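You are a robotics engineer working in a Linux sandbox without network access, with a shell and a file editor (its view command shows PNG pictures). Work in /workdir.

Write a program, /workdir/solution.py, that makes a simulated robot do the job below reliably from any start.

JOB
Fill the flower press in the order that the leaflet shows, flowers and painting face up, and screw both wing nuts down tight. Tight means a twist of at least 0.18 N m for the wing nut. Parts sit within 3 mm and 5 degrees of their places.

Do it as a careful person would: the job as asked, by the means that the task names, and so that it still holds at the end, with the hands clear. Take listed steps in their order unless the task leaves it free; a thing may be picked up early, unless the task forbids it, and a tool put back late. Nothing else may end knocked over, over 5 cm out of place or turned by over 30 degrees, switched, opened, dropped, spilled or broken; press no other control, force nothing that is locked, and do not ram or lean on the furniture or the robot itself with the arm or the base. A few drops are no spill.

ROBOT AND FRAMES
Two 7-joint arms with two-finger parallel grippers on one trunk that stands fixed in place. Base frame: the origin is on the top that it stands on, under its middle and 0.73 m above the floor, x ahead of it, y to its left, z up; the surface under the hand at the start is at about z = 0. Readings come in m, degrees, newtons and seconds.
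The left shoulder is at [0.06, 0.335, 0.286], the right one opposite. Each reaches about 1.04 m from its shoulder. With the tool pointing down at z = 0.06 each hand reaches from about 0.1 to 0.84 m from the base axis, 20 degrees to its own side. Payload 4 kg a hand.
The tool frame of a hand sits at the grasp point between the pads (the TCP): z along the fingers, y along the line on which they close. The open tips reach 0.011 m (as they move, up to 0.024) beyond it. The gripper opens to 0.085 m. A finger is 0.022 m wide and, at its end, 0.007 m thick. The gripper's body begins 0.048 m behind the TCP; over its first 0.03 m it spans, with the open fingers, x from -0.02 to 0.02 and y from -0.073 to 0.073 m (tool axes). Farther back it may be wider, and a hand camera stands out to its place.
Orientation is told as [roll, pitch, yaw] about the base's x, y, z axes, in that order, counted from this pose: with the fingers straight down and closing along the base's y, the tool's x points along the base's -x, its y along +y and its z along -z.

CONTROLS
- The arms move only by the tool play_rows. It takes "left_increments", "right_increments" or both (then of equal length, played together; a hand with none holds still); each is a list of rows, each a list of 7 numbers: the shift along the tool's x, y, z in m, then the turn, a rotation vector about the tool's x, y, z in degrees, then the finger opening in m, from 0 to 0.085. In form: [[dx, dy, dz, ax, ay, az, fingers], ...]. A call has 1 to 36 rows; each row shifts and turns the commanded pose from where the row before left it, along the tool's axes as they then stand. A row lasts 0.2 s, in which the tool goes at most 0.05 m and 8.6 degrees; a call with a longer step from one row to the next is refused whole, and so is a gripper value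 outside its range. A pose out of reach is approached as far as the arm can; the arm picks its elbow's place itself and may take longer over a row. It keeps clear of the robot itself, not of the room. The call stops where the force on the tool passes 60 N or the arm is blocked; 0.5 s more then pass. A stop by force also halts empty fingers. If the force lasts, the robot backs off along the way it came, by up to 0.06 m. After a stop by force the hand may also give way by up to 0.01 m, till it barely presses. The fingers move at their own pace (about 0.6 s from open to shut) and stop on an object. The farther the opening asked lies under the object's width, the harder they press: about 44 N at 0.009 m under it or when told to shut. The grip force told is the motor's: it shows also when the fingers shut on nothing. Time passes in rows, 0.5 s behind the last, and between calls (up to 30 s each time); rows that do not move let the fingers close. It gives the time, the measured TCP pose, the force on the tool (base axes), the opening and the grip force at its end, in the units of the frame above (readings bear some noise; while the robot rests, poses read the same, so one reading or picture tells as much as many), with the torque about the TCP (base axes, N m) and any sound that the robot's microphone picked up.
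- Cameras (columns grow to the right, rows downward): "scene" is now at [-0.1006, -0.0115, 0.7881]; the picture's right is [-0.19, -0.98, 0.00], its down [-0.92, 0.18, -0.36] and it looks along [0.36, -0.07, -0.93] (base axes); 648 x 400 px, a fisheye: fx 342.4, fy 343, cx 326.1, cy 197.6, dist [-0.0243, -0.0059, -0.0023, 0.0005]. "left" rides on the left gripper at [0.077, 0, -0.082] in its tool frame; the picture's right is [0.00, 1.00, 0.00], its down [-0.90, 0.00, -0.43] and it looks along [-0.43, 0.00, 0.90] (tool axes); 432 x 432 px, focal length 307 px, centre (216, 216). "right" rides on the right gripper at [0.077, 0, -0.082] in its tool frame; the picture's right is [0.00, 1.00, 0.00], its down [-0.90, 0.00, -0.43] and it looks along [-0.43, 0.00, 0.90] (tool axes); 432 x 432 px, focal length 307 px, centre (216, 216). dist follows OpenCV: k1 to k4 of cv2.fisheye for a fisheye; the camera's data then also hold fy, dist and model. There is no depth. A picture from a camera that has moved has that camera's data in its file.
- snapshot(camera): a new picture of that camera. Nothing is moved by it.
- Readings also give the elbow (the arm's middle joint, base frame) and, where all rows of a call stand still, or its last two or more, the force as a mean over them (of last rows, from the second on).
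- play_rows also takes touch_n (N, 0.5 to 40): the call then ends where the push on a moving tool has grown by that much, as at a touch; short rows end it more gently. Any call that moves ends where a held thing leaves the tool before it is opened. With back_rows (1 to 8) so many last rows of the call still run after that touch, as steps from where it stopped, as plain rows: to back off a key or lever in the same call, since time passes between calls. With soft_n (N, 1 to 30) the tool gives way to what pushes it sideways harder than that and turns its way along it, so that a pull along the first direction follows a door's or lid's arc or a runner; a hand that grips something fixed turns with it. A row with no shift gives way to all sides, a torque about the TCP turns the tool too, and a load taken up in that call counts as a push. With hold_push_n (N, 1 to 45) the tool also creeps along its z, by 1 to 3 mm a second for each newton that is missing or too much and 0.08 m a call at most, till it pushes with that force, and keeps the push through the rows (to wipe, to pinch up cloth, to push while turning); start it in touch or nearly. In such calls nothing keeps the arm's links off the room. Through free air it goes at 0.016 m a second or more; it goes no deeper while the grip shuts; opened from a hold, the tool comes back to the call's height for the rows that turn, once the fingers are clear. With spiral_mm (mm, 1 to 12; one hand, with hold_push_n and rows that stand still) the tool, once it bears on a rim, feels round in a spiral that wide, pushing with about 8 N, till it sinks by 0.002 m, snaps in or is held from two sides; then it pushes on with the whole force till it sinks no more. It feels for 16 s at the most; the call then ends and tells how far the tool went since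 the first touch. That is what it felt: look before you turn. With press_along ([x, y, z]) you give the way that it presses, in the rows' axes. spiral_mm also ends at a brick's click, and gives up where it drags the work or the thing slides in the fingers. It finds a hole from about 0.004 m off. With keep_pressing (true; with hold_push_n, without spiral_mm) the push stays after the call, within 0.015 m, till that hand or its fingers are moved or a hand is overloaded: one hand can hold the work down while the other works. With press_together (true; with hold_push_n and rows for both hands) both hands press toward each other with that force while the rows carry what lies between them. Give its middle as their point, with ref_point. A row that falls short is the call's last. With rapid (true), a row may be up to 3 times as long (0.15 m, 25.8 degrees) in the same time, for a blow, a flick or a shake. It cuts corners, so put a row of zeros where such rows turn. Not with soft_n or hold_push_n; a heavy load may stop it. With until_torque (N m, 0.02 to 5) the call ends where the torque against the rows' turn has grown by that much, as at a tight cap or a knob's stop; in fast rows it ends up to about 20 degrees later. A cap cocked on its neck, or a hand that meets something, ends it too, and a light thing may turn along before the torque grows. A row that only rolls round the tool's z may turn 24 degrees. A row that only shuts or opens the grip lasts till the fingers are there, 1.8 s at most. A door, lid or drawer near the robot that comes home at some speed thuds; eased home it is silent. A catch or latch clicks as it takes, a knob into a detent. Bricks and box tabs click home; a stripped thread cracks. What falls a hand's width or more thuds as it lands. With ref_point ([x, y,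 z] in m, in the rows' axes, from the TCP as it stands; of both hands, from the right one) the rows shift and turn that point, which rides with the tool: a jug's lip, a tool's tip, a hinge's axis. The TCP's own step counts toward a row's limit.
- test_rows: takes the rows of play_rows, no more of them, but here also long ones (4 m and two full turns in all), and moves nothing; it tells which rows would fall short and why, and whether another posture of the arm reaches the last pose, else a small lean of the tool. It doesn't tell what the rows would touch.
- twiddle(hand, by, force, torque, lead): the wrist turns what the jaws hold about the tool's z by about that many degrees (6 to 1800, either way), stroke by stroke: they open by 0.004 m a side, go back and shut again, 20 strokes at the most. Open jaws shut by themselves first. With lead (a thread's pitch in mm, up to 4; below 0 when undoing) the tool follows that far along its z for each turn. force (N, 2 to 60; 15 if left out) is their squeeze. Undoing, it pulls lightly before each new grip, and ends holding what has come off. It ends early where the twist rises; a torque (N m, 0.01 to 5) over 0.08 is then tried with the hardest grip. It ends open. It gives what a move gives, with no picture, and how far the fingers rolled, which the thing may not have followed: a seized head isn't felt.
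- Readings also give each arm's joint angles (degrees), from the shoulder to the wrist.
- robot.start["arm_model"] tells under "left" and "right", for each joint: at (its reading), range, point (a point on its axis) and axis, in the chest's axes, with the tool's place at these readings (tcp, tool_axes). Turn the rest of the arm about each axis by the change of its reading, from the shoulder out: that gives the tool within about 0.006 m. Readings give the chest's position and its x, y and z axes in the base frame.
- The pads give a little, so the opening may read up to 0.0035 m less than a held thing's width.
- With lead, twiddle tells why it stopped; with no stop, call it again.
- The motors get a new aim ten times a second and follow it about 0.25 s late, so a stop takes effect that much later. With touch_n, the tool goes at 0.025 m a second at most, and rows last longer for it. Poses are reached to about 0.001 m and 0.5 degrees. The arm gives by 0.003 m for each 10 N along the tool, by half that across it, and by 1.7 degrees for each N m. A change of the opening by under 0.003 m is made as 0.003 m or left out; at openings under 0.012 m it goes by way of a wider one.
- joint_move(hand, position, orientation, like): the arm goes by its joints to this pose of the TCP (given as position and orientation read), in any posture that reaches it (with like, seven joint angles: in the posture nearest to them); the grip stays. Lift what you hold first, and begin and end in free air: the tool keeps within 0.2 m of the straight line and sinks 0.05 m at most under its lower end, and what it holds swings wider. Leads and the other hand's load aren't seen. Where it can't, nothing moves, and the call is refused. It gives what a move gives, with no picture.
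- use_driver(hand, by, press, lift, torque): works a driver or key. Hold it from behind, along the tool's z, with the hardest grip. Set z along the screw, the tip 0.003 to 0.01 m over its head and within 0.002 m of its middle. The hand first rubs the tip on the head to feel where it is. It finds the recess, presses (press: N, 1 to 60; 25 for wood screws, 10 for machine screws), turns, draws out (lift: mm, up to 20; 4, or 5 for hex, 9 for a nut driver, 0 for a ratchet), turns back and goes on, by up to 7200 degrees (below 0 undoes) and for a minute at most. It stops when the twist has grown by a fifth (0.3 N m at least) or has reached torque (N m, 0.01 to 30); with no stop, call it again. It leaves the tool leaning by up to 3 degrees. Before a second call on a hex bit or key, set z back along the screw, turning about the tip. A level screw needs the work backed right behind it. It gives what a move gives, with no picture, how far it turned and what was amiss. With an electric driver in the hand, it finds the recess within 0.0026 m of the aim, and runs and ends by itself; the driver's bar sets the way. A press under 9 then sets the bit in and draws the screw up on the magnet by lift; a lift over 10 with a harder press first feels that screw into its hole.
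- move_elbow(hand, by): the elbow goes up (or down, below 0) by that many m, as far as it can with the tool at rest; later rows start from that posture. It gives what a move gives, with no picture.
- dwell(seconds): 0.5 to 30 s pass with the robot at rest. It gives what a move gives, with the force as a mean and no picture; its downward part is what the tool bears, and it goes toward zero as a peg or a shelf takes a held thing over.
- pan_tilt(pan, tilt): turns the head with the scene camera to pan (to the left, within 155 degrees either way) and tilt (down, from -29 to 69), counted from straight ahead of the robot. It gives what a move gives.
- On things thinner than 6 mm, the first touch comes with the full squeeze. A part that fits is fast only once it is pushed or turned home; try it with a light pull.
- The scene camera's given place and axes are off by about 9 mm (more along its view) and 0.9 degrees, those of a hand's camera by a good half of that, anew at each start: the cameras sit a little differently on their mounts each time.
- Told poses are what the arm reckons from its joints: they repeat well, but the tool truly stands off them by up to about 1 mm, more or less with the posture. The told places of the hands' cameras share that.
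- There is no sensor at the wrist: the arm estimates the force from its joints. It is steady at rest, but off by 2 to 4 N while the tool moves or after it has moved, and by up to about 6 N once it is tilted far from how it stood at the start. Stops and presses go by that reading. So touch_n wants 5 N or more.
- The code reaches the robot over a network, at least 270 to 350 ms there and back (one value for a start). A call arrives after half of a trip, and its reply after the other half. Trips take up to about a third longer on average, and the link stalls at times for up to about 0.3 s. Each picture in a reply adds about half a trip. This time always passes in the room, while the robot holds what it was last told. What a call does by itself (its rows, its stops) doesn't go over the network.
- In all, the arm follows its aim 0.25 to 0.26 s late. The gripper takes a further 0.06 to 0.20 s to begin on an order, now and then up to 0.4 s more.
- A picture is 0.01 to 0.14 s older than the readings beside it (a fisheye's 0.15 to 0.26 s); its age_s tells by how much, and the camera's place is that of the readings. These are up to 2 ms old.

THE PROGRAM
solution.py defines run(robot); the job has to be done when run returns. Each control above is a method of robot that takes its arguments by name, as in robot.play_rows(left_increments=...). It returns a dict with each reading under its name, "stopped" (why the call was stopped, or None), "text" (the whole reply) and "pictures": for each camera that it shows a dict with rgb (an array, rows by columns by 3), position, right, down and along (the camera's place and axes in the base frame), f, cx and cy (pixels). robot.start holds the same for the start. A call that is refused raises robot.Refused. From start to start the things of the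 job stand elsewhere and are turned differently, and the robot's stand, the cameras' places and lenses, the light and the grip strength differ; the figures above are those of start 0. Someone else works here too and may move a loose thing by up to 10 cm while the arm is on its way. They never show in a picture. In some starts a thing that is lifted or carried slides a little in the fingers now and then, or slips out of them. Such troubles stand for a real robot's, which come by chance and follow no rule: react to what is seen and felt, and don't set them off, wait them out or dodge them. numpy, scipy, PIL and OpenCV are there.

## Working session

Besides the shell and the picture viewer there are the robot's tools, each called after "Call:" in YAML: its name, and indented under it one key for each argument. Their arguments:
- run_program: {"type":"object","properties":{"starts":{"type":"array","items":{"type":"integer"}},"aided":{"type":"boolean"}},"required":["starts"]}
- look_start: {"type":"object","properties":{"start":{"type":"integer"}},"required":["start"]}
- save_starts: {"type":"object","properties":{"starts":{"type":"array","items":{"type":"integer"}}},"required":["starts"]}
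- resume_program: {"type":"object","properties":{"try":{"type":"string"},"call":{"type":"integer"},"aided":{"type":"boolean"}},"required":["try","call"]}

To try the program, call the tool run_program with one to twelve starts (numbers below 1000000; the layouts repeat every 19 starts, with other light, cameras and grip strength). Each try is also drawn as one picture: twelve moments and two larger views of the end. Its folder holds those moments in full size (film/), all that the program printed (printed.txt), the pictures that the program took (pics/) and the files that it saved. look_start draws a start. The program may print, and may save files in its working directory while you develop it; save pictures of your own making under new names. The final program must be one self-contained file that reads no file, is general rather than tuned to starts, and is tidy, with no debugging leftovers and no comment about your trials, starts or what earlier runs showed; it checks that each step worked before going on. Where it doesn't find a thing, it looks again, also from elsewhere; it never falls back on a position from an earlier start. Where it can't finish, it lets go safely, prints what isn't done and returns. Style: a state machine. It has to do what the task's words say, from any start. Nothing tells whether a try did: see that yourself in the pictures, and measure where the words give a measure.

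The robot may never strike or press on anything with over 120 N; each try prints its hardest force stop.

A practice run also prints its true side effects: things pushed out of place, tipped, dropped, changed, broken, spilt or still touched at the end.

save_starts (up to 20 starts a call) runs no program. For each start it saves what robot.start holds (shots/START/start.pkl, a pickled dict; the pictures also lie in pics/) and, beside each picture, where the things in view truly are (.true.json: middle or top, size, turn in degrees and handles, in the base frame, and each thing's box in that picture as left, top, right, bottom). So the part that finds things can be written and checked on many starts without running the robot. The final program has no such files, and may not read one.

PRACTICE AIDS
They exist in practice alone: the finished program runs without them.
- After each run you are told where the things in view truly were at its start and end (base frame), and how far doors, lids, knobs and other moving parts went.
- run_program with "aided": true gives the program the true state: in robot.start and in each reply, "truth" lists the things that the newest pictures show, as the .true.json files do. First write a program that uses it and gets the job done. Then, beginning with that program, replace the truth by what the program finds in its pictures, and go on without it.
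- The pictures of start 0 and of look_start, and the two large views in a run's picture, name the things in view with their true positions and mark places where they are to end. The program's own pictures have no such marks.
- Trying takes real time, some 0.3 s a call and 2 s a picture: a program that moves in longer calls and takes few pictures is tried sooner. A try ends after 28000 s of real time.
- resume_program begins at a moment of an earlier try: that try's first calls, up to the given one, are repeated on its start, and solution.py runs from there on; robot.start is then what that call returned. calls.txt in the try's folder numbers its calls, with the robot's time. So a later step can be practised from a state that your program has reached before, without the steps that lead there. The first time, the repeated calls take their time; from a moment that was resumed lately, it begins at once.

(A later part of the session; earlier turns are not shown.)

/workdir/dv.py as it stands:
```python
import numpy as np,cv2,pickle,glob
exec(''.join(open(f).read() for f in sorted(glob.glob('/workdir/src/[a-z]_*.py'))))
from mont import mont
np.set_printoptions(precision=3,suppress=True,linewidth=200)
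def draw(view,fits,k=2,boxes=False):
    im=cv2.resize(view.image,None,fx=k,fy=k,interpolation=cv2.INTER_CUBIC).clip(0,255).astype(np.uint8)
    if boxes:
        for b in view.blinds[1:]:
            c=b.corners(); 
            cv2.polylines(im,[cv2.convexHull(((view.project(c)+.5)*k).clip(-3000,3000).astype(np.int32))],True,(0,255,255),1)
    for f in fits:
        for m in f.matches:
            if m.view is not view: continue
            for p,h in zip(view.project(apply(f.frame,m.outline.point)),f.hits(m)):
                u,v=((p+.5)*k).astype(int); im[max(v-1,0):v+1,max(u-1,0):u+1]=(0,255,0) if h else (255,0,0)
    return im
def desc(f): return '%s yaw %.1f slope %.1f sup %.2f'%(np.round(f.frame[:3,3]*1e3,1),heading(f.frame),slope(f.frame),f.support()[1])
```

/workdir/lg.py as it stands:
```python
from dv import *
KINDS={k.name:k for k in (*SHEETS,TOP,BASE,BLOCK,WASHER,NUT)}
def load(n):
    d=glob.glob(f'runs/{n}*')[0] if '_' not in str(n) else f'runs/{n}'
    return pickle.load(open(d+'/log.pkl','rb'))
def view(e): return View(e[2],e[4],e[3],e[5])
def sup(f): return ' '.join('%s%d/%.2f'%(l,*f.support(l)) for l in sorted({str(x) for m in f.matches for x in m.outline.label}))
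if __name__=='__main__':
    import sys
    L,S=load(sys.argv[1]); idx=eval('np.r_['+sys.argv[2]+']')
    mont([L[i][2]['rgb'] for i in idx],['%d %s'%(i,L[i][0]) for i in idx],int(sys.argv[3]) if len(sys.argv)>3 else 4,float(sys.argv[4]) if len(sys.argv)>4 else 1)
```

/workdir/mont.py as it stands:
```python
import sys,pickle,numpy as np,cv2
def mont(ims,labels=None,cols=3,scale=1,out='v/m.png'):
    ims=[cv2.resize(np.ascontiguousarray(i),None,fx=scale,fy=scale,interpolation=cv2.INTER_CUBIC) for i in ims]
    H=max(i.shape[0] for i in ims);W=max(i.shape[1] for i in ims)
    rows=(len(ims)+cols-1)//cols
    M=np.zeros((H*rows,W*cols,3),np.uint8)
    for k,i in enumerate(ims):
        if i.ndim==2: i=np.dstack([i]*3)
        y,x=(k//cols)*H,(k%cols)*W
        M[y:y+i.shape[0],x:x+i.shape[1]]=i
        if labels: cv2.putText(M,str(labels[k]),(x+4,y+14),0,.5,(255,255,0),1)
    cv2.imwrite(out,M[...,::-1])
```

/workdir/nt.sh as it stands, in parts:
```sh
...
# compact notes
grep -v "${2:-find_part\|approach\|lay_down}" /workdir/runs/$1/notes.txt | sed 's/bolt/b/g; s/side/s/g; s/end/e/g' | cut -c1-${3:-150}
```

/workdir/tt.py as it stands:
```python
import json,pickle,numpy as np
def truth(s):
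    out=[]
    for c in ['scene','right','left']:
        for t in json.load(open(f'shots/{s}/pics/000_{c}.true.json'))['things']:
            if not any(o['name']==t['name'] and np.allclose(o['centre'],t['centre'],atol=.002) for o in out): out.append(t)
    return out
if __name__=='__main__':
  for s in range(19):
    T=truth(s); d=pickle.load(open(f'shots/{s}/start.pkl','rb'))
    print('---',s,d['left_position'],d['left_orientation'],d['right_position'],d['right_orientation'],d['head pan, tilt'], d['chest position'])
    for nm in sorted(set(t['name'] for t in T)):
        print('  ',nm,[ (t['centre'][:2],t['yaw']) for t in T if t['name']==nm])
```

Call:
run_program:
  starts: [1,8,10,14,16,18]

```text
start 1: the program ran to its end; ended at 813 s after 487 calls; force stops 0; side effects: none; picture: runs/027_start1/film.png
truly, at the start (base frame, m): flower press base middle [0.209, 0.277, 0.034], turned -157.0 degrees; daisy blotter middle [0.259, 0.472, 0.018], turned 15.0 degrees; corrugated pad middle [0.241, 0.071, 0.018], turned -18.0 degrees; fern blotter middle [0.219, 0.627, 0.018], turned 15.0 degrees; corrugated pad middle [0.216, -0.005, 0.018], turned -18.0 degrees; pansy blotter middle [0.279, 0.395, 0.018], turned 15.0 degrees; corrugated pad middle [0.192, -0.081, 0.018], turned -18.0 degrees; poppy blotter middle [0.239, 0.55, 0.018], turned 15.0 degrees; corrugated pad middle [0.168, -0.157, 0.018], turned -18.0 degrees; painted top board middle [0.425, 0.205, 0.006], turned 98.0 degrees; steel washer middle [0.451, 0.398, 0.022], turned 88.0 degrees; steel washer middle [0.44, -0.032, 0.022], turned 67.0 degrees; wing nut middle [0.454, 0.458, 0.03], turned 88.0 degrees; wing nut middle [0.417, -0.088, 0.03], turned 67.0 degrees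; peg block middle [0.428, -0.06, 0.013], turned -113.0 degrees; drying rest middle [0.204, -0.043, 0.008], turned -108.0 degrees
truly, at the end (base frame, m): flower press base middle [0.209, 0.277, 0.034], turned -157.0 degrees; poppy blotter middle [0.21, 0.278, 0.042], turned 23.0 degrees; painted top board middle [0.425, 0.205, 0.006], turned 98.0 degrees; spindle knob middle [0.263, -0.54, 0.012], turned 90.0 degrees; picture card middle [0.348, -0.6, 0.055], turned -90.0 degrees; zoetrope foot middle [0.313, -0.75, 0.041], turned -90.0 degrees; picture card middle [0.348, -0.52, 0.055], turned -90.0 degrees; picture card middle [0.398, -0.6, 0.055], turned -90.0 degrees; card rack middle [0.373, -0.56, 0.015], turned -90.0 degrees; picture card middle [0.398, -0.52, 0.055], turned -90.0 degrees; drying rest middle [0.249, 0.511, 0.008], turned -75.0 degrees; peg block middle [0.453, 0.428, 0.013], turned -92.0 degrees; rim ring middle [0.363, -0.375, 0.007], turned -90.0 degrees; picture card middle [0.398, -0.9, 0.055], turned -90.0 degrees; card rack middle [0.373, -0.94, 0.015], turned -90.0 degrees
check_layer: the corrugated pad doesn't lie flat in the press
find_part: the corrugated pad isn't found
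find_part: the corrugated pad isn't found
find_part: the corrugated pad isn't found
find_part: the corrugated pad isn't found

start 8: the program ran to its end; ended at 1408 s after 745 calls; force stops 0; side effects: none; picture: runs/027_start8/film.png
truly, at the start (base frame, m): flower press base middle [0.279, -0.013, 0.034], turned 10.0 degrees; daisy blotter middle [0.27, 0.2, 0.018], turned 5.0 degrees; corrugated pad middle [0.32, -0.254, 0.018], turned -3.0 degrees; fern blotter middle [0.256, 0.359, 0.018], turned 5.0 degrees; corrugated pad middle [0.316, -0.334, 0.018], turned -3.0 degrees; pansy blotter middle [0.277, 0.12, 0.018], turned 5.0 degrees; corrugated pad middle [0.311, -0.414, 0.018], turned -3.0 degrees; poppy blotter middle [0.263, 0.28, 0.018], turned 5.0 degrees; corrugated pad middle [0.306, -0.494, 0.018], turned -3.0 degrees; painted top board middle [0.435, -0.064, 0.006], turned 97.0 degrees; steel washer middle [0.435, 0.166, 0.022], turned 109.0 degrees; steel washer middle [0.481, -0.262, 0.022], turned 72.0 degrees; wing nut middle [0.416, 0.223, 0.03], turned 109.0 degrees; wing nut middle [0.463, -0.319, 0.03], turned 72.0 degrees; peg block middle [0.426, 0.194, 0.013], turned -71.0 degrees; peg block middle [0.472, -0.291, 0.013], turned -108.0 degrees
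truly, at the end (base frame, m): flower press base middle [0.285, 0.014, 0.034], turned -32.0 degrees; daisy blotter middle [0.285, 0.015, 0.018], turned -32.0 degrees; fern blotter middle [0.285, 0.015, 0.024], turned -32.0 degrees; corrugated pad middle [0.285, 0.015, 0.028], turned -32.0 degrees; corrugated pad middle [0.285, 0.015, 0.021], turned 148.0 degrees; painted top board middle [0.285, 0.015, 0.049], turned -32.0 degrees; steel washer middle [0.232, 0.047, 0.056], turned 0.0 degrees; steel washer middle [0.338, -0.018, 0.056], turned -160.0 degrees; wing nut middle [0.233, 0.047, 0.066], turned -52.0 degrees; wing nut middle [0.338, -0.019, 0.066], turned -40.0 degrees; rim ring middle [0.363, -0.675, 0.007], turned -90.0 degrees; picture card middle [0.348, -0.82, 0.055], turned -90.0 degrees; picture card middle [0.398, -0.82, 0.055], turned -90.0 degrees; teal painting smock middle [0.499, 0.783, 0.024], its own corners (two of the hem, then the upper outer ends) [[0.512, 0.879, 0.005], [0.587, 0.697, 0.003], [0.523, 0.74, 0.008], [0.444, 0.778, 0.003]], the middle of its top edge [0.564, 0.807, 0.001], 20% lying open; spindle knob middle [0.263, -0.84, 0.012], turned 90.0 degrees; picture card middle [0.348, -0.9, 0.055], turned -90.0 degrees
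inspect_nut: the press isn't where it was

start 10: the program ran to its end; ended at 982 s after 602 calls; force stops 0; side effects: none; picture: runs/027_start10/film.png
truly, at the start (base frame, m): flower press base middle [0.178, 0.185, 0.034], turned 152.0 degrees; daisy blotter middle [0.239, 0.457, 0.018], turned -15.0 degrees; corrugated pad middle [0.252, 0.044, 0.018], turned -24.0 degrees; fern blotter middle [0.281, 0.611, 0.018], turned -15.0 degrees; corrugated pad middle [0.219, -0.029, 0.018], turned -24.0 degrees; pansy blotter middle [0.218, 0.38, 0.018], turned -15.0 degrees; corrugated pad middle [0.186, -0.102, 0.018], turned -24.0 degrees; poppy blotter middle [0.26, 0.534, 0.018], turned -15.0 degrees; corrugated pad middle [0.154, -0.175, 0.018], turned -24.0 degrees; painted top board middle [0.393, 0.232, 0.006], turned 22.0 degrees; steel washer middle [0.412, 0.457, 0.022], turned 92.0 degrees; steel washer middle [0.387, 0.022, 0.022], turned 77.0 degrees; wing nut middle [0.41, 0.517, 0.03], turned 92.0 degrees; wing nut middle [0.373, -0.036, 0.03], turned 77.0 degrees; peg block middle [0.38, -0.007, 0.013], turned -103.0 degrees; drying rest middle [0.203, -0.065, 0.008], turned -114.0 degrees
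truly, at the end (base frame, m): flower press base middle [0.178, 0.186, 0.034], turned 152.0 degrees; corrugated pad middle [0.178, 0.185, 0.028], turned -28.0 degrees; painted top board middle [0.178, 0.186, 0.049], turned -28.0 degrees; spindle knob middle [0.263, -0.54, 0.012], turned 90.0 degrees; picture card middle [0.348, -0.6, 0.055], turned -90.0 degrees; zoetrope foot middle [0.313, -0.75, 0.041], turned -90.0 degrees; picture card middle [0.348, -0.52, 0.055], turned -90.0 degrees; picture card middle [0.398, -0.6, 0.055], turned -90.0 degrees; card rack middle [0.373, -0.56, 0.015], turned -90.0 degrees; picture card middle [0.398, -0.52, 0.055], turned -90.0 degrees; drying rest middle [0.25, 0.496, 0.008], turned -105.0 degrees; peg block middle [0.411, 0.487, 0.013], turned -88.0 degrees; rim ring middle [0.363, -0.375, 0.007], turned -90.0 degrees; picture card middle [0.398, -0.9, 0.055], turned -90.0 degrees; card rack middle [0.373, -0.94, 0.015], turned -90.0 degrees
approach: the washer isn't where it was
line_up: the part has slipped out of the fingers
find_part: the washer isn't found
find_part: the washer isn't found
find_part: the washer isn't found
find_part: the washer isn't found

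start 14: the program ran to its end; ended at 1511 s after 809 calls; force stops 0; side effects: none; picture: runs/027_start14/film.png
truly, at the start (base frame, m): flower press base middle [0.177, -0.181, 0.034], turned 170.0 degrees; daisy blotter middle [0.203, 0.093, 0.018], turned -22.0 degrees; corrugated pad middle [0.307, -0.349, 0.018], turned -4.0 degrees; fern blotter middle [0.262, 0.241, 0.018], turned -22.0 degrees; corrugated pad middle [0.301, -0.428, 0.018], turned -4.0 degrees; pansy blotter middle [0.173, 0.019, 0.018], turned -22.0 degrees; corrugated pad middle [0.295, -0.508, 0.018], turned -4.0 degrees; poppy blotter middle [0.232, 0.167, 0.018], turned -22.0 degrees; corrugated pad middle [0.289, -0.588, 0.018], turned -4.0 degrees; painted top board middle [0.417, -0.126, 0.006], turned -14.0 degrees; steel washer middle [0.492, 0.02, 0.022], turned 64.0 degrees; steel washer middle [0.446, -0.248, 0.022], turned 91.0 degrees; wing nut middle [0.518, 0.074, 0.03], turned 64.0 degrees; wing nut middle [0.447, -0.308, 0.03], turned 91.0 degrees; peg block middle [0.505, 0.047, 0.013], turned -116.0 degrees; drying rest middle [0.217, 0.13, 0.008], turned -112.0 degrees
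truly, at the end (base frame, m): flower press base middle [0.24, -0.152, 0.034], turned 99.0 degrees; daisy blotter middle [0.241, -0.151, 0.018], turned 99.0 degrees; fern blotter middle [0.24, -0.151, 0.024], turned 99.0 degrees; pansy blotter middle [0.241, -0.152, 0.031], turned 99.0 degrees; corrugated pad middle [0.241, -0.152, 0.021], turned -81.0 degrees; corrugated pad middle [0.24, -0.152, 0.028], turned 99.0 degrees; painted top board middle [0.24, -0.152, 0.049], turned 100.0 degrees; steel washer middle [0.25, -0.212, 0.056], turned -104.0 degrees; wing nut middle [0.25, -0.213, 0.066], turned 73.0 degrees; teal painting smock middle [0.499, 0.683, 0.024], its own corners (two of the hem, then the upper outer ends) [[0.512, 0.779, 0.005], [0.587, 0.597, 0.003], [0.523, 0.64, 0.008], [0.444, 0.678, 0.003]], the middle of its top edge [0.564, 0.707, 0.001], 20% lying open; rim ring middle [0.363, -0.775, 0.007], turned -90.0 degrees; drying rest middle [0.298, -0.468, 0.008], turned -94.0 degrees; picture card middle [0.348, -0.92, 0.055], turned -90.0 degrees; picture card middle [0.398, -0.92, 0.055], turned -90.0 degrees; card rack middle [0.373, -0.96, 0.015], turned -90.0 degrees; picture card middle [0.348, -1.0, 0.055], turned -90.0 degrees
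inspect_nut: the nut isn't on its bolt
inspect_nut: the press isn't where it was
inspect_nut: the nut isn't on its bolt
take: the wing nut isn't between the fingers

start 16: the program ran to its end; ended at 1151 s after 630 calls; force stops 0; side effects: press nut0 is still touched; picture: runs/027_start16/film.png
truly, at the start (base frame, m): flower press base middle [0.211, 0.244, 0.034], turned -157.0 degrees; daisy blotter middle [0.234, 0.438, 0.018], turned 3.0 degrees; corrugated pad middle [0.145, -0.016, 0.018], turned 25.0 degrees; fern blotter middle [0.224, 0.597, 0.018], turned 3.0 degrees; corrugated pad middle [0.179, -0.089, 0.018], turned 25.0 degrees; pansy blotter middle [0.238, 0.358, 0.018], turned 3.0 degrees; corrugated pad middle [0.213, -0.161, 0.018], turned 25.0 degrees; poppy blotter middle [0.229, 0.518, 0.018], turned 3.0 degrees; corrugated pad middle [0.247, -0.234, 0.018], turned 25.0 degrees; painted top board middle [0.401, 0.162, 0.006], turned 104.0 degrees; steel washer middle [0.4, 0.405, 0.022], turned 52.0 degrees; steel washer middle [0.467, 0.007, 0.022], turned 68.0 degrees; wing nut middle [0.437, 0.452, 0.03], turned 52.0 degrees; wing nut middle [0.445, -0.048, 0.03], turned 68.0 degrees; peg block middle [0.456, -0.02, 0.013], turned -112.0 degrees; peg block middle [0.418, 0.428, 0.013], turned -128.0 degrees
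truly, at the end (base frame, m): flower press base middle [0.229, 0.335, 0.034], turned 126.0 degrees; painted top board middle [0.229, 0.335, 0.049], turned -55.0 degrees; steel washer middle [0.193, 0.385, 0.056], turned -88.0 degrees; wing nut middle [0.152, 0.426, 0.105], turned 65.0 degrees; drying rest middle [0.261, 0.523, 0.008], turned -79.0 degrees; picture card middle [0.348, -0.65, 0.055], turned -90.0 degrees; picture card middle [0.348, -0.57, 0.055], turned -90.0 degrees; picture card middle [0.398, -0.65, 0.055], turned -90.0 degrees; picture card middle [0.398, -0.57, 0.055], turned -90.0 degrees; card rack middle [0.373, -0.61, 0.015], turned -90.0 degrees; spindle knob middle [0.263, -0.59, 0.012], turned 90.0 degrees; peg block middle [0.418, 0.428, 0.013], turned -128.0 degrees; zoetrope foot middle [0.313, -0.8, 0.041], turned -90.0 degrees; rim ring middle [0.363, -0.425, 0.007], turned -90.0 degrees; picture card middle [0.348, -0.95, 0.055], turned -90.0 degrees; leaflet middle [0.634, -0.8, 0.133], turned -90.0 degrees
inspect_nut: the nut isn't on its bolt
inspect_nut: the nut isn't on its bolt
inspect_nut: the press isn't where it was
carry_ring: the wing nut can't be made out in the fingers
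carry_ring: the wing nut can't be made out in the fingers
carry_ring: the wing nut can't be made out in the fingers
carry_ring: the wing nut can't be made out in the fingers

start 18: the program ran to its end; ended at 91 s after 35 calls; force stops 0; side effects: none; picture: runs/027_start18/film.png
truly, at the start (base frame, m): flower press base middle [0.264, 0.305, 0.034], turned -131.0 degrees; daisy blotter middle [0.261, 0.546, 0.018], turned 13.0 degrees; corrugated pad middle [0.155, 0.117, 0.018], turned 11.0 degrees; fern blotter middle [0.223, 0.701, 0.018], turned 13.0 degrees; corrugated pad middle [0.17, 0.039, 0.018], turned 11.0 degrees; pansy blotter middle [0.279, 0.468, 0.018], turned 13.0 degrees; corrugated pad middle [0.186, -0.04, 0.018], turned 11.0 degrees; poppy blotter middle [0.242, 0.624, 0.018], turned 13.0 degrees; corrugated pad middle [0.201, -0.118, 0.018], turned 11.0 degrees; painted top board middle [0.399, 0.308, 0.006], turned 84.0 degrees; steel washer middle [0.427, 0.437, 0.022], turned 105.0 degrees; steel washer middle [0.343, -0.004, 0.022], turned 71.0 degrees; wing nut middle [0.411, 0.495, 0.03], turned 105.0 degrees; wing nut middle [0.323, -0.061, 0.03], turned 71.0 degrees; peg block middle [0.333, -0.032, 0.013], turned -109.0 degrees; peg block middle [0.419, 0.466, 0.013], turned -75.0 degrees
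truly, at the end (base frame, m): flower press base middle [0.264, 0.305, 0.034], turned -131.0 degrees; daisy blotter middle [0.261, 0.546, 0.018], turned 13.0 degrees; corrugated pad middle [0.155, 0.117, 0.018], turned 11.0 degrees; fern blotter middle [0.223, 0.701, 0.018], turned 13.0 degrees; corrugated pad middle [0.17, 0.039, 0.018], turned 11.0 degrees; pansy blotter middle [0.279, 0.468, 0.018], turned 13.0 degrees; corrugated pad middle [0.186, -0.04, 0.018], turned 11.0 degrees; poppy blotter middle [0.242, 0.624, 0.018], turned 13.0 degrees; corrugated pad middle [0.201, -0.118, 0.018], turned 11.0 degrees; painted top board middle [0.399, 0.308, 0.006], turned 84.0 degrees; steel washer middle [0.427, 0.437, 0.022], turned 105.0 degrees; wing nut middle [0.411, 0.495, 0.03], turned 105.0 degrees; peg block middle [0.419, 0.466, 0.013], turned -75.0 degrees; drying rest middle [0.251, 0.585, 0.008], turned -77.0 degrees; leaflet middle [0.581, 0.346, 0.133], turned -94.0 degrees; drying rest middle [0.178, -0.001, 0.008], turned -79.0 degrees
calibrate_cameras: the right arm doesn't reach its goal
calibrate_cameras: the right arm doesn't reach its goal
calibrate_cameras: the right arm doesn't reach its goal
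calibrate_cameras: the right arm doesn't reach its goal
```

```bash
cd /workdir; ls runs | tail -6
```

```text
027_start1
027_start10
027_start14
027_start16
027_start18
027_start8
```

```bash
cd /workdir && for s in 8 14; do echo == $s; grep -n "set_nut\|plan_turning\|inspect_nut\|tighten\|!!!\|find_press_again" runs/027_start$s/notes.txt | sed 's/^[0-9]*://; s/inspect_nut/I/; s/ s0.0//; s/nut bore/b/' | cut -c1-125; done
```

```text
== 8
633 c365 set_nut [110:111] moved [0.   0.   4.21] [0.   0.   0.27]
638 c368 plan_turning [111:111] right end twist 233
644 c371 I [111:113] [279.8 -12.2  14.6] y10.3 0.91 b48/0.60 rim52/0.92 c0.62 gap 7.9
668 c382 I [113:115] [279.8 -11.9  14.6] y10.3 0.91 b36/0.61 rim58/0.84 c0.80 gap 7.5
692 c393 I [115:117] [280.4 -11.2  14.5] y10.3 0.91 b37/0.65 rim58/0.86 c0.79 gap 6.7
716 c404 I [117:119] [280.5 -11.1  14.8] y10.2 0.91 b37/0.70 rim58/0.81 c0.77 gap 6.1
740 c415 I [119:121] [279.7 -10.6  14.6] y10.3 0.93 b37/0.73 rim58/0.84 c0.75 gap 5.9
763 c426 I [121:123] [278.8 -10.5  14.7] y10.5 0.95 b37/0.81 rim58/0.78 c0.68 gap 5.1
787 c437 I [123:125] [277.9 -10.3  14.6] y10.6 0.88 b37/0.76 rim58/0.84 c0.70 gap 4.9
810 c448 I [125:127] [278.3 -10.1  14.7] y10.5 0.92 b36/0.81 rim58/0.88 c0.60 gap 4.4
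835 c459 I [127:129] [276.8 -10.4  15.4] y10.6 0.94 b36/0.92 rim58/0.91 c0.68 gap 3.0
858 c470 I [129:131] [277.2  -9.8  15.3] y10.4 0.93 b37/0.95 rim58/0.86 c0.68 gap 2.9
882 c481 I [131:133] [277.1  -9.9  15.2] y10.4 0.90 b36/0.81 rim58/0.81 c0.64 gap 2.3
906 c492 I [133:135] [275.8  -9.4  15.2] y10.4 0.85 b37/0.70 rim58/0.83 c0.65 gap 2.1
930 c503 I [135:137] [276.1  -9.3  15.3] y10.2 0.91 b36/0.67 rim58/0.84 c0.63 gap 1.2
952 c516 tighten [137:137] idle 0.12 [-0.    0.09  0.11 -0.14  0.19  0.22  0.2   0.23  0.36  0.43] z0.0889 w0.0059 p0
965 c523 I [137:139] [274.2   2.5  15.2] y-0.3 0.89 b37/0.57 rim58/0.83 c0.64 gap -9.0
1005 c547 set_nut [145:146] moved [0.  0.  3.9] [0.   0.   0.47]
1009 c550 plan_turning [146:146] left end twist 37
1015 c553 I [146:148] [273.3   1.9  16. ] y-0.4 0.86 b48/0.73 rim52/0.87 c0.71 gap 6.6
1039 c564 I [148:150] [273.2   1.5  16.2] y-0.1 0.90 b36/0.78 rim58/0.79 c0.72 gap 6.4
1063 c575 I [150:152] [273.4   1.4  16.2] y-0.1 0.89 b36/0.78 rim58/0.90 c0.72 gap 5.9
1087 c586 I [152:154] [273.3   1.2  16. ] y0.2 0.91 b36/0.78 rim58/0.83 c0.76 gap 5.7
1110 c597 I [154:156] [273.4   1.   15.8] y0.2 0.92 b36/0.78 rim58/0.81 c0.74 gap 5.3
1134 c608 I [156:158] [273.4   1.   16.1] y0.1 0.86 b35/0.69 rim58/0.83 c0.73 gap 4.4
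1158 c619 I [158:160] [273.3   0.7  15.9] y0.1 0.89 b36/0.75 rim58/0.83 c0.68 gap 4.2
1182 c630 I [160:162] [273.4   1.1  16.2] y-0.1 0.92 b36/0.86 rim58/0.76 c0.71 gap 3.3
1206 c641 I [162:164] [273.6   0.8  16. ] y-0.1 0.91 b36/0.81 rim58/0.93 c0.65 gap 3.3
1230 c652 I [164:166] [273.    1.2  15.9] y-0.2 0.91 b36/0.92 rim58/0.88 c0.69 gap 2.6
1253 c663 I [166:168] [273.    1.1  16. ] y-0.2 0.93 b36/0.83 rim58/0.84 c0.66 gap 2.6
1277 c674 I [168:170] [272.9   1.   16.3] y-0.1 0.90 b36/0.75 rim58/0.93 c0.68 gap 1.7
1296 c684 tighten [170:170] idle 0.11 [ 0.12 -0.01  0.   -0.06  0.05  0.1   0.05] z0.0897 w0.0037 p0
!!! I: PressMoved("the press isn't where it was")
1307 c690 I [170:172] [272.9   1.   16.3] y-0.1 0.83 b36/0.75 rim58/0.93 c0.68 gap 1.7
1315 c696 find_press_again [173:174] [274.1   0.9  15.3] y-0.6
1322 c699 plan_turning [174:174] left end twist 37
1329 c702 I [174:176] [274.1   1.   16.1] y-0.6 0.92 b36/0.72 rim58/0.88 c0.66 gap 1.3
1351 c715 tighten [176:176] idle 0.11 [0.02 0.1  0.11 0.08 0.19 0.19 0.3  0.3  0.29 0.4 ] z0.0887 w0.0059 p0
1365 c722 I [176:178] [274.8  -8.4  15.7] y-8.6 0.92 b37/0.76 rim58/0.74 c0.63 gap 1.0
1371 c725 plan_turning [178:178] left end twist 37
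1378 c728 I [178:180] [274.2  -8.5  15.7] y-8.7 0.90 b36/0.72 rim58/0.81 c0.63 gap 1.1
1389 c735 tighten [180:180] idle 0.11 [0.24 0.26 0.31 0.57] z0.0886 w0.0063 p0
1401 c743 I [180:182] [283.4  15.3  15.5] y-32.1 0.91 b38/0.84 rim54/0.76 c0.63 gap -9.0
== 14
640 c365 set_nut [104:105] moved [0.   0.   2.58] [0.   0.   0.37]
653 c369 plan_turning [105:105] left end twist 37
659 c372 I [105:107] [ 178.  -180.4   13.9] y170.2 0.90 b43/0.58 rim48/0.60 c0.70 gap 7.6
!!! I: Trouble("the nut isn't on its bolt")
683 c383 I [107:109] [ 181.8 -181.4   14. ] y170.0 0.92 b38/0.39 rim60/0.38 c0.65 gap 7.6
693 c389 plan_turning [110:110] left end twist 37
!!! I: PressMoved("the press isn't where it was")
700 c392 I [110:112] [ 181.8 -181.4   14. ] y170.0 0.86 b38/0.39 rim60/0.38 c0.65 gap 7.6
708 c398 find_press_again [113:114] [ 179.  -180.2   13.6] y170.1
715 c401 plan_turning [114:114] left end twist 37
721 c404 I [114:116] [ 181.9 -181.3   13.9] y170.0 0.91 b42/0.55 rim48/0.46 c0.33 gap 7.1
!!! I: Trouble("the nut isn't on its bolt")
744 c415 I [116:118] [ 182.5 -182.6   13.7] y169.7 0.88 b37/0.43 rim58/0.34 c0.61 gap 7.1
754 c421 plan_turning [119:119] left end twist 37
761 c424 I [119:121] [ 182.9 -182.6   13.8] y169.8 0.87 b38/0.39 rim59/0.41 c0.60 gap 8.2
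784 c435 I [121:123] [ 194.1 -163.4   14.3] y148.1 0.87 b37/0.57 rim58/0.79 c0.73 gap 6.8
808 c446 I [123:125] [ 194.6 -163.8   14.7] y148.0 0.94 b38/0.55 rim59/0.92 c0.71 gap 5.9
831 c457 I [125:127] [ 194.8 -163.7   14.7] y147.7 0.92 b36/0.53 rim58/0.78 c0.68 gap 5.4
855 c468 I [127:129] [ 195.7 -163.4   14.7] y147.2 0.91 b38/0.55 rim59/0.80 c0.68 gap 4.7
878 c479 I [129:131] [ 195.8 -163.2   14.8] y147.4 0.89 b38/0.55 rim59/0.93 c0.62 gap 4.1
902 c490 I [131:133] [ 196.1 -162.8   14.4] y147.4 0.92 b37/0.49 rim58/0.86 c0.69 gap 4.2
925 c501 I [133:135] [ 196.5 -163.1   14.7] y147.2 0.91 b38/0.66 rim59/0.88 c0.65 gap 3.2
948 c512 I [135:137] [ 196.7 -162.5   15.1] y147.2 0.91 b38/0.58 rim60/0.82 c0.70 gap 2.5
972 c523 I [137:139] [ 196.7 -162.8   14.9] y147.1 0.98 b36/0.72 rim58/0.93 c0.68 gap 2.4
995 c534 I [139:141] [ 197.2 -163.2   15. ] y146.8 0.92 b38/0.66 rim59/0.93 c0.68 gap 1.8
1014 c544 tighten [141:141] idle 0.15 [ 0.08 -0.03  0.05  0.16 -0.07  0.04  0.  ] z0.0892 w0.0036 p0
1025 c550 I [141:143] [ 199.1 -165.    14.9] y145.7 0.91 b36/0.81 rim58/0.91 c0.68 gap 1.3
1048 c563 tighten [143:143] idle 0.15 [ 0.01  0.15 -0.07  0.06  0.19  0.17  0.2   0.17  0.17  0.04] z0.0893 w0.0036 p0
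1058 c569 I [143:145] [ 204.8 -163.4   15. ] y141.3 0.95 b37/0.57 rim59/0.88 c0.56 gap 0.7
1070 c576 tighten [145:145] idle 0.15 [0.21 0.24 0.41 0.35] z0.0890 w0.0040 p0
1081 c584 I [145:147] [ 221.6 -151.    15.2] y122.7 0.89 b43/0.49 rim53/0.94 c0.62 gap -9.0
!!! take: Trouble("the wing nut isn't between the fingers")
1127 c618 set_nut [157:158] moved [0.   0.   3.84] [0.   0.   0.34]
1131 c621 plan_turning [158:158] left end twist 37
1137 c624 I [158:160] [ 222.9 -151.7   15.4] y122.4 0.80 b48/0.48 rim52/0.87 c0.59 gap 6.3
1160 c635 I [160:162] [ 223.  -151.8   15.3] y122.4 0.87 b37/0.57 rim58/0.84 c0.71 gap 6.2
1183 c646 I [162:164] [ 222.8 -152.1   15.3] y122.4 0.88 b37/0.57 rim58/0.88 c0.71 gap 5.7
1207 c657 I [164:166] [ 222.8 -152.3   15.2] y122.4 0.95 b36/0.50 rim58/0.88 c0.75 gap 5.3
1230 c668 I [166:168] [ 221.8 -151.3   15.4] y122.5 0.90 b36/0.58 rim58/0.76 c0.68 gap 4.6
1254 c679 I [168:170] [ 221.6 -151.3   15.3] y122.5 0.90 b36/0.50 rim58/0.91 c0.76 gap 4.4
1277 c690 I [170:172] [ 221.5 -151.6   15.3] y122.4 0.92 b36/0.58 rim58/0.90 c0.63 gap 4.0
1301 c701 I [172:174] [ 221.4 -152.    15.6] y122.4 0.88 b37/0.62 rim58/0.90 c0.72 gap 3.3
1324 c712 I [174:176] [ 221.3 -152.    15.5] y122.4 0.88 b36/0.61 rim58/0.88 c0.72 gap 2.7
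1348 c723 I [176:178] [ 221.4 -151.9   15.5] y122.2 0.84 b36/0.64 rim58/0.83 c0.72 gap 2.2
1371 c734 I [178:180] [ 221.3 -152.    15. ] y121.9 0.82 b36/0.56 rim58/0.91 c0.68 gap 2.0
1390 c744 tighten [180:180] idle 0.15 [ 0.07  0.15  0.13  0.12  0.03 -0.11  0.14] z0.0894 w0.0036 p0
1401 c750 I [180:182] [ 221.6 -152.9   15.3] y121.8 0.84 b37/0.76 rim58/0.86 c0.64 gap 1.4
1422 c762 tighten [182:182] idle 0.15 [ 0.15  0.05  0.08  0.18  0.18  0.1  -0.08  0.12  0.16] z0.0894 w0.0036 p0
1432 c768 I [182:184] [ 222.  -154.3   15.6] y121.8 0.81 b37/0.62 rim59/0.83 c0.65 gap 0.8
1455 c781 tighten [184:184] idle 0.15 [0.04 0.14 0.12 0.23 0.07 0.34 0.17 0.19 0.38 0.56] z0.0889 w0.0044 p0
1467 c788 I [184:186] [ 219.1 -154.    15.1] y118.4 0.80 b38/0.61 rim54/0.80 c0.57 gap 0.4
1473 c791 plan_turning [186:186] left end twist 37
1480 c794 I [186:188] [ 220.2 -155.7   15.5] y118.4 0.84 b48/0.42 rim50/0.78 c0.65 gap 0.2
1491 c800 tighten [188:188] idle 0.15 [0.25 0.42 0.5 ] z0.0888 w0.0048 p0
1503 c808 I [188:190] [ 239.7 -150.5   15.2] y99.5 0.90 b42/0.45 rim54/0.72 c0.60 gap -9.0
```

```bash
cd /workdir && cat > nn.sh <<'E'
#!/bin/bash
# nut notes, leaving out uneventful strokes
grep "set_nut\|plan_turning\|inspect_nut\|tighten\|!!!\|find_press_again" runs/$1/notes.txt | sed 's/inspect_nut/I/; s/ s0.0//; s/nut bore/b/; s/Trouble//' | awk '{ if ($3=="I") { for(i=1;i<=NF;i++) if ($i ~ /^y/) y=substr($i,2)+0; d=y-py; if(d<0)d=-d; py=y; if (d<1.5 && last=="I") next }; last=$3; print }' | cut -c1-${2:-125}
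E
chmod +x nn.sh; ./nn.sh 027_start16; python3 lg.py 027_start14 104:109,119:122 4 1 >/dev/null; ls v | head -3; grep -n "out=" mont.py
```

```text
660 c377 set_nut [109:110] moved [0.   0.   3.86] [0.   0.   0.29]
665 c380 plan_turning [110:110] right end twist 233
671 c383 I [110:112] [209.4 244.5  14.5] y22.5 0.81 b48/0.54 rim52/0.92 c0.36 gap 7.4
!!! I: ("the nut isn't on its bolt")
864 c471 I [126:128] [210.6 246.3  15.4] y21.9 0.98 b37/0.65 rim58/0.90 c0.26 gap 4.1
875 c477 plan_turning [129:129] right end twist 233
882 c480 I [129:131] [210.4 246.4  15.5] y21.8 0.98 b38/0.71 rim59/0.92 c0.33 gap 2.8
!!! I: ("the nut isn't on its bolt")
932 c503 I [133:135] [211.  247.5  15.5] y21.6 0.98 b38/0.61 rim57/0.88 c0.28 gap 2.3
942 c509 plan_turning [136:136] right end twist 233
949 c512 I [136:138] [211.  247.7  15.5] y21.6 0.98 b38/0.53 rim56/0.77 c0.37 gap 2.1
993 c533 tighten [140:140] idle 0.15 [ 0.11  0.1   0.13  0.03 -0.01  0.06  0.08] z0.0896 w0.0035 p0
1006 c540 I [140:142] [209.2 252.4  15.5] y19.7 0.87 b37/0.68 rim58/0.67 c0.36 gap 1.2
1028 c552 tighten [142:142] idle 0.15 [0.07 0.02 0.13 0.11 0.04 0.18 0.29 0.35 0.2 ] z0.0885 w0.0059 p0
1041 c559 I [142:144] [206.2 269.7  15.8] y5.8 0.88 b38/0.45 rim57/0.81 c0.35 gap 0.1
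1053 c565 tighten [144:144] idle 0.15 [0.17 0.39 0.44] z0.0886 w0.0059 p0
!!! I: PressMoved("the press isn't where it was")
1062 c572 I [144:146] [206.2 269.7  15.8] y5.8 0.30 b38/0.45 rim57/0.81 c0.35 gap 0.1
1071 c578 find_press_again [147:148] [211.3 308.5  15.3] y-27.6
1078 c581 plan_turning [148:148] right end twist 233
1084 c584 I [148:150] [210.7 309.2  15.9] y-27.8 0.81 b48/0.35 rim48/0.85 c0.45 gap 0.3
1096 c590 tighten [150:150] idle 0.15 [0.31 0.43 0.56] z0.0885 w0.0059 p0
1109 c598 I [150:152] [229.  335.6  15.4] y-54.6 0.98 b43/0.44 rim56/0.86 c0.43 gap -9.0
!!! carry_ring: ("the wing nut can't be made out in the fingers")
!!! carry_ring: ("the wing nut can't be made out in the fingers")
!!! carry_ring: ("the wing nut can't be made out in the fingers")
!!! carry_ring: ("the wing nut can't be made out in the fingers")
a.txt
b.txt
lf.png
2:def mont(ims,labels=None,cols=3,scale=1,out='v/m.png'):
```

View /workdir/v/m.png

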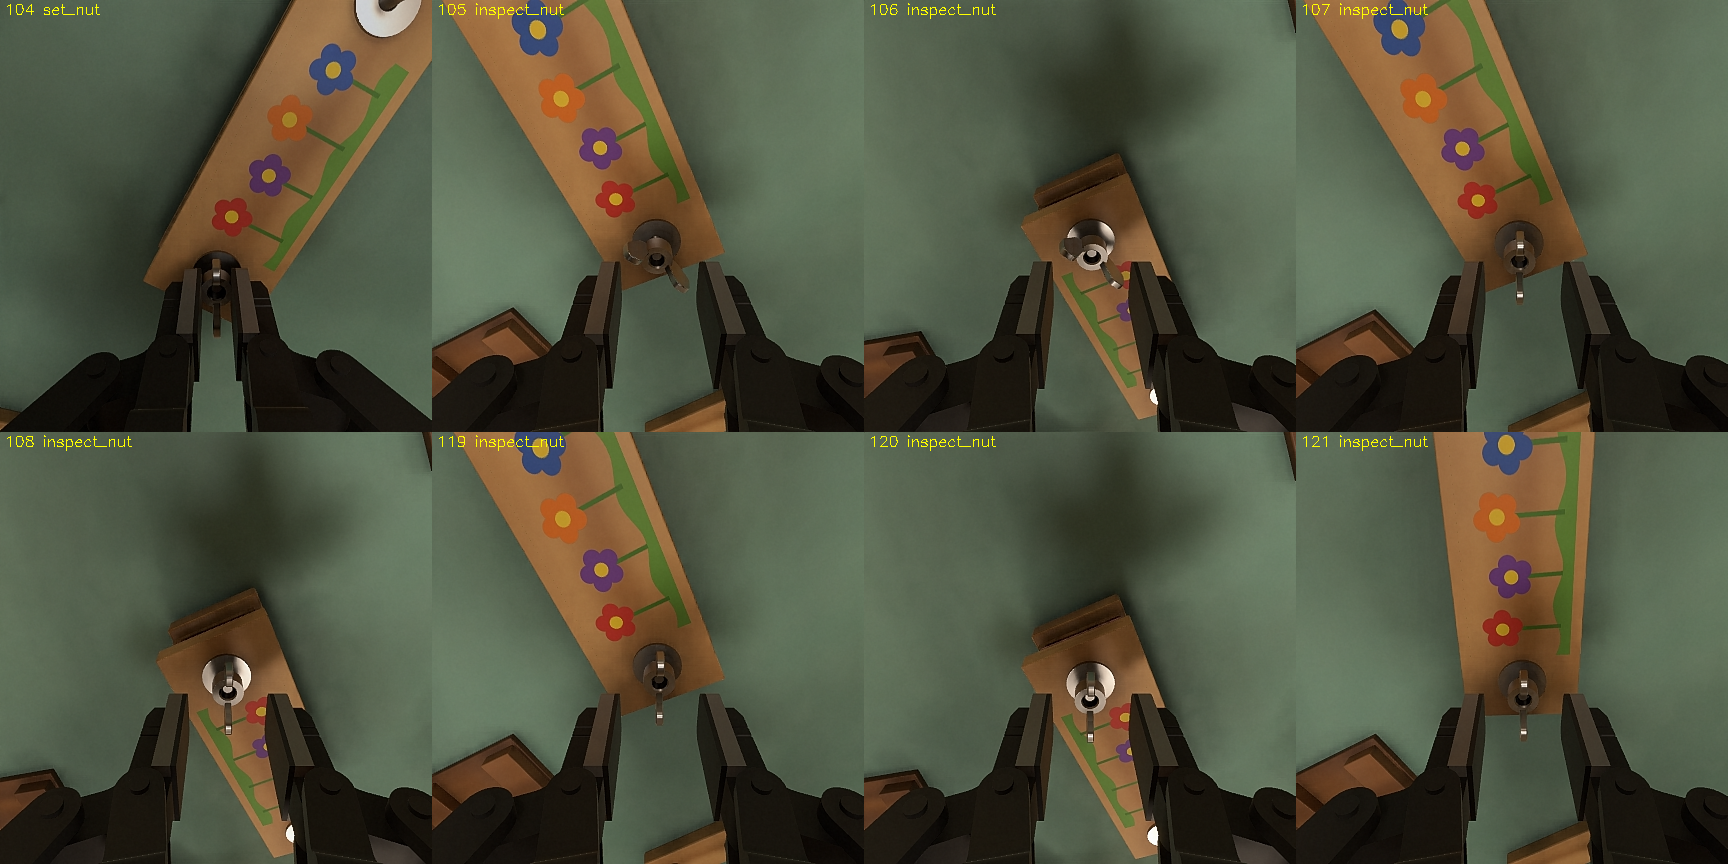

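```bash
cd /workdir && cat t18.py | head -30; cat src/c_leaflet.py | head -30; grep -n "fall short\|stopped\|blocked" runs/027_start18/replies.txt | head -5; grep -A22 "^#1[0-9] calibrate" runs/027_start18/replies.txt | grep "^#\|right_position\|right_joint\|right_orient\|short" | head -30; cat runs/027_start18/notes.txt
```

```text
from dv import *
from tt import truth
import time
class R: 
    start=pickle.load(open('shots/0/start.pkl','rb'))
for s in range(19):
    T=truth(s); j=Job(R); 
    lf=[t for t in T if t['name']=='leaflet']
    j.leaflet=shift(.53)@turn(0,-60.5); j.stack=.039
    fr=lambda n:[shift(*t['centre'][:2],t['foot_top_z'][1])@turn(t['yaw']) for t in T if t['name']==n]
    if not fr('flower press base'): print(s,'no base'); continue
    j.press=at_height(fr('flower press base')[0],.016)
    o=[];t=time.time()
    for k,n in ((WASHER,'steel washer'),(NUT,'wing nut')):
        for f in fr(n):
            f=at_height(f,PEG_HEIGHT+k.size[2]); o.append('| %s(%.2f,%.2f)'%(n[0],*f[:2,3]))
            for x in BOLTS:
                g=j.grips(k,f,[shift(x)@turn(y) for y in range(0,360,30)])
                o.append('%s%d:%.1f'%(g[0].arm.name[0],round(np.degrees(np.arcsin(g[0].hold[2,0]))),g[0].cost) if g else '--')
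    print(s,np.round(j.press[:2,3],2),'%.0f'%heading(j.press),' '.join(o),'%.1f'%(time.time()-t))


# ---------------------------------------------------------------- the leaflet

PAPER = (0.27, 0.04)
LEAFLET_WIDTH, LEAFLET_LENGTH, LEAFLET_SLOPE = 0.42, 0.304, 60.5


def find_leaflet(view):
    """The frame of the leaflet's face, or None: in the middle of its foot, x up the page."""
    points = grid(np.arange(0.35, 0.68, 0.003), np.arange(-0.7, 0.7, 0.003))
    paper = (likeness(view.colours(points), PAPER) > 0.5) & view.sees(points)
    feet = []
    for contour in cv2.findContours(paper.astype(np.uint8), cv2.RETR_EXTERNAL, cv2.CHAIN_APPROX_SIMPLE)[0]:
        columns, rows = cv2.approxPolyDP(cv2.convexHull(contour), 3, True)[:, 0].T
        corners = points[rows, columns]
        for first, second in zip(corners, np.roll(corners, 1, 0)):
            along, middle = (second - first) * np.sign(second[1] - first[1]), (first + second) / 2
            if abs(np.linalg.norm(along) - LEAFLET_WIDTH) < 0.035 and middle[0] < 0.65:
                yaw = np.degrees(np.arctan2(-along[0], along[1]))
                feet.append(shift(*middle) @ turn(yaw, -LEAFLET_SLOPE))
    feet = [foot for foot in feet if abs(heading(foot)) < 35]
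    if not feet:
        return None
    foot = min(feet, key=lambda frame: abs(frame[1, 3]))
    corners = grid([0, LEAFLET_LENGTH], [-LEAFLET_WIDTH / 2, LEAFLET_WIDTH / 2]).reshape(4, 3)[[0, 1, 3, 2]]
    outline = Outline.join([line_edge(first, second, 0.006, first + second - 2 * corners.mean(0), RIM_EDGE, "rim")
                            for first, second in zip(corners, np.roll(corners, 1, 0))])
    fit = fit_outline([view], lambda eye: outline, foot, play(0.006, 0.002, 1.5, 1.5), (4, 3, 2))
    return fit.frame
#10 calibrate_cameras play_rows {'left_increments': 13}
right_position: [0.3295, -0.6202, 0.2598]
right_orientation: [0.0, 0.1, -86.7]
right_joint angles: [-15.0, 17.0, 42.4, 99.4, -12.4, 68.4, 154.1]
#12 calibrate_cameras play_rows {'left_increments': 9}
right_position: [0.3294, -0.6202, 0.2598]
right_orientation: [0.0, 0.1, -86.7]
right_joint angles: [-15.0, 17.0, 42.4, 99.4, -12.4, 68.4, 154.1]
#14 calibrate_cameras play_rows {'left_increments': 13}
right_position: [0.3295, -0.6201, 0.2598]
right_orientation: [0.0, 0.1, -86.7]
right_joint angles: [-15.0, 17.0, 42.4, 99.4, -12.4, 68.4, 154.0]
#16 calibrate_cameras play_rows {'left_increments': 20}
right_position: [0.3295, -0.6202, 0.2598]
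right_orientation: [0.0, 0.1, -86.7]
right_joint angles: [-15.0, 17.0, 42.4, 99.4, -12.4, 68.4, 154.0]
#18 calibrate_cameras play_rows {'left_increments': 13}
right_position: [0.3294, -0.6202, 0.2598]
right_orientation: [0.0, 0.1, -86.7]
right_joint angles: [-15.0, 17.0, 42.4, 99.4, -12.3, 68.4, 154.0]
#19 calibrate_cameras play_rows {'right_increments': 31}
right_position: [0.2684, 0.3461, 0.1807]
right_orientation: [0.2, -0.2, 53.6]
right_joint angles: [72.6, 73.0, -5.5, 2.2, 5.3, 104.5, 160.7]
right hand out of reach, approached as far as the arm can: row 28 (row 28: joint 4 at its end (1 is at the shoulder); short by 0.004 m and 1.0 degrees)
22 c5 read_leaflet [0:0] 
!!! calibrate_cameras: Trouble("the right arm doesn't reach its goal")
74 c20 calibrate_cameras [0:6] 
76 c23 recover [6:7] 
!!! calibrate_cameras: Trouble("the right arm doesn't reach its goal")
79 c25 calibrate_cameras [7:7] 
82 c28 recover [7:8] 
!!! calibrate_cameras: Trouble("the right arm doesn't reach its goal")
85 c30 calibrate_cameras [8:8] 
88 c33 recover [8:9] 
!!! calibrate_cameras: Trouble("the right arm doesn't reach its goal")
90 c35 calibrate_cameras [9:9] 
```

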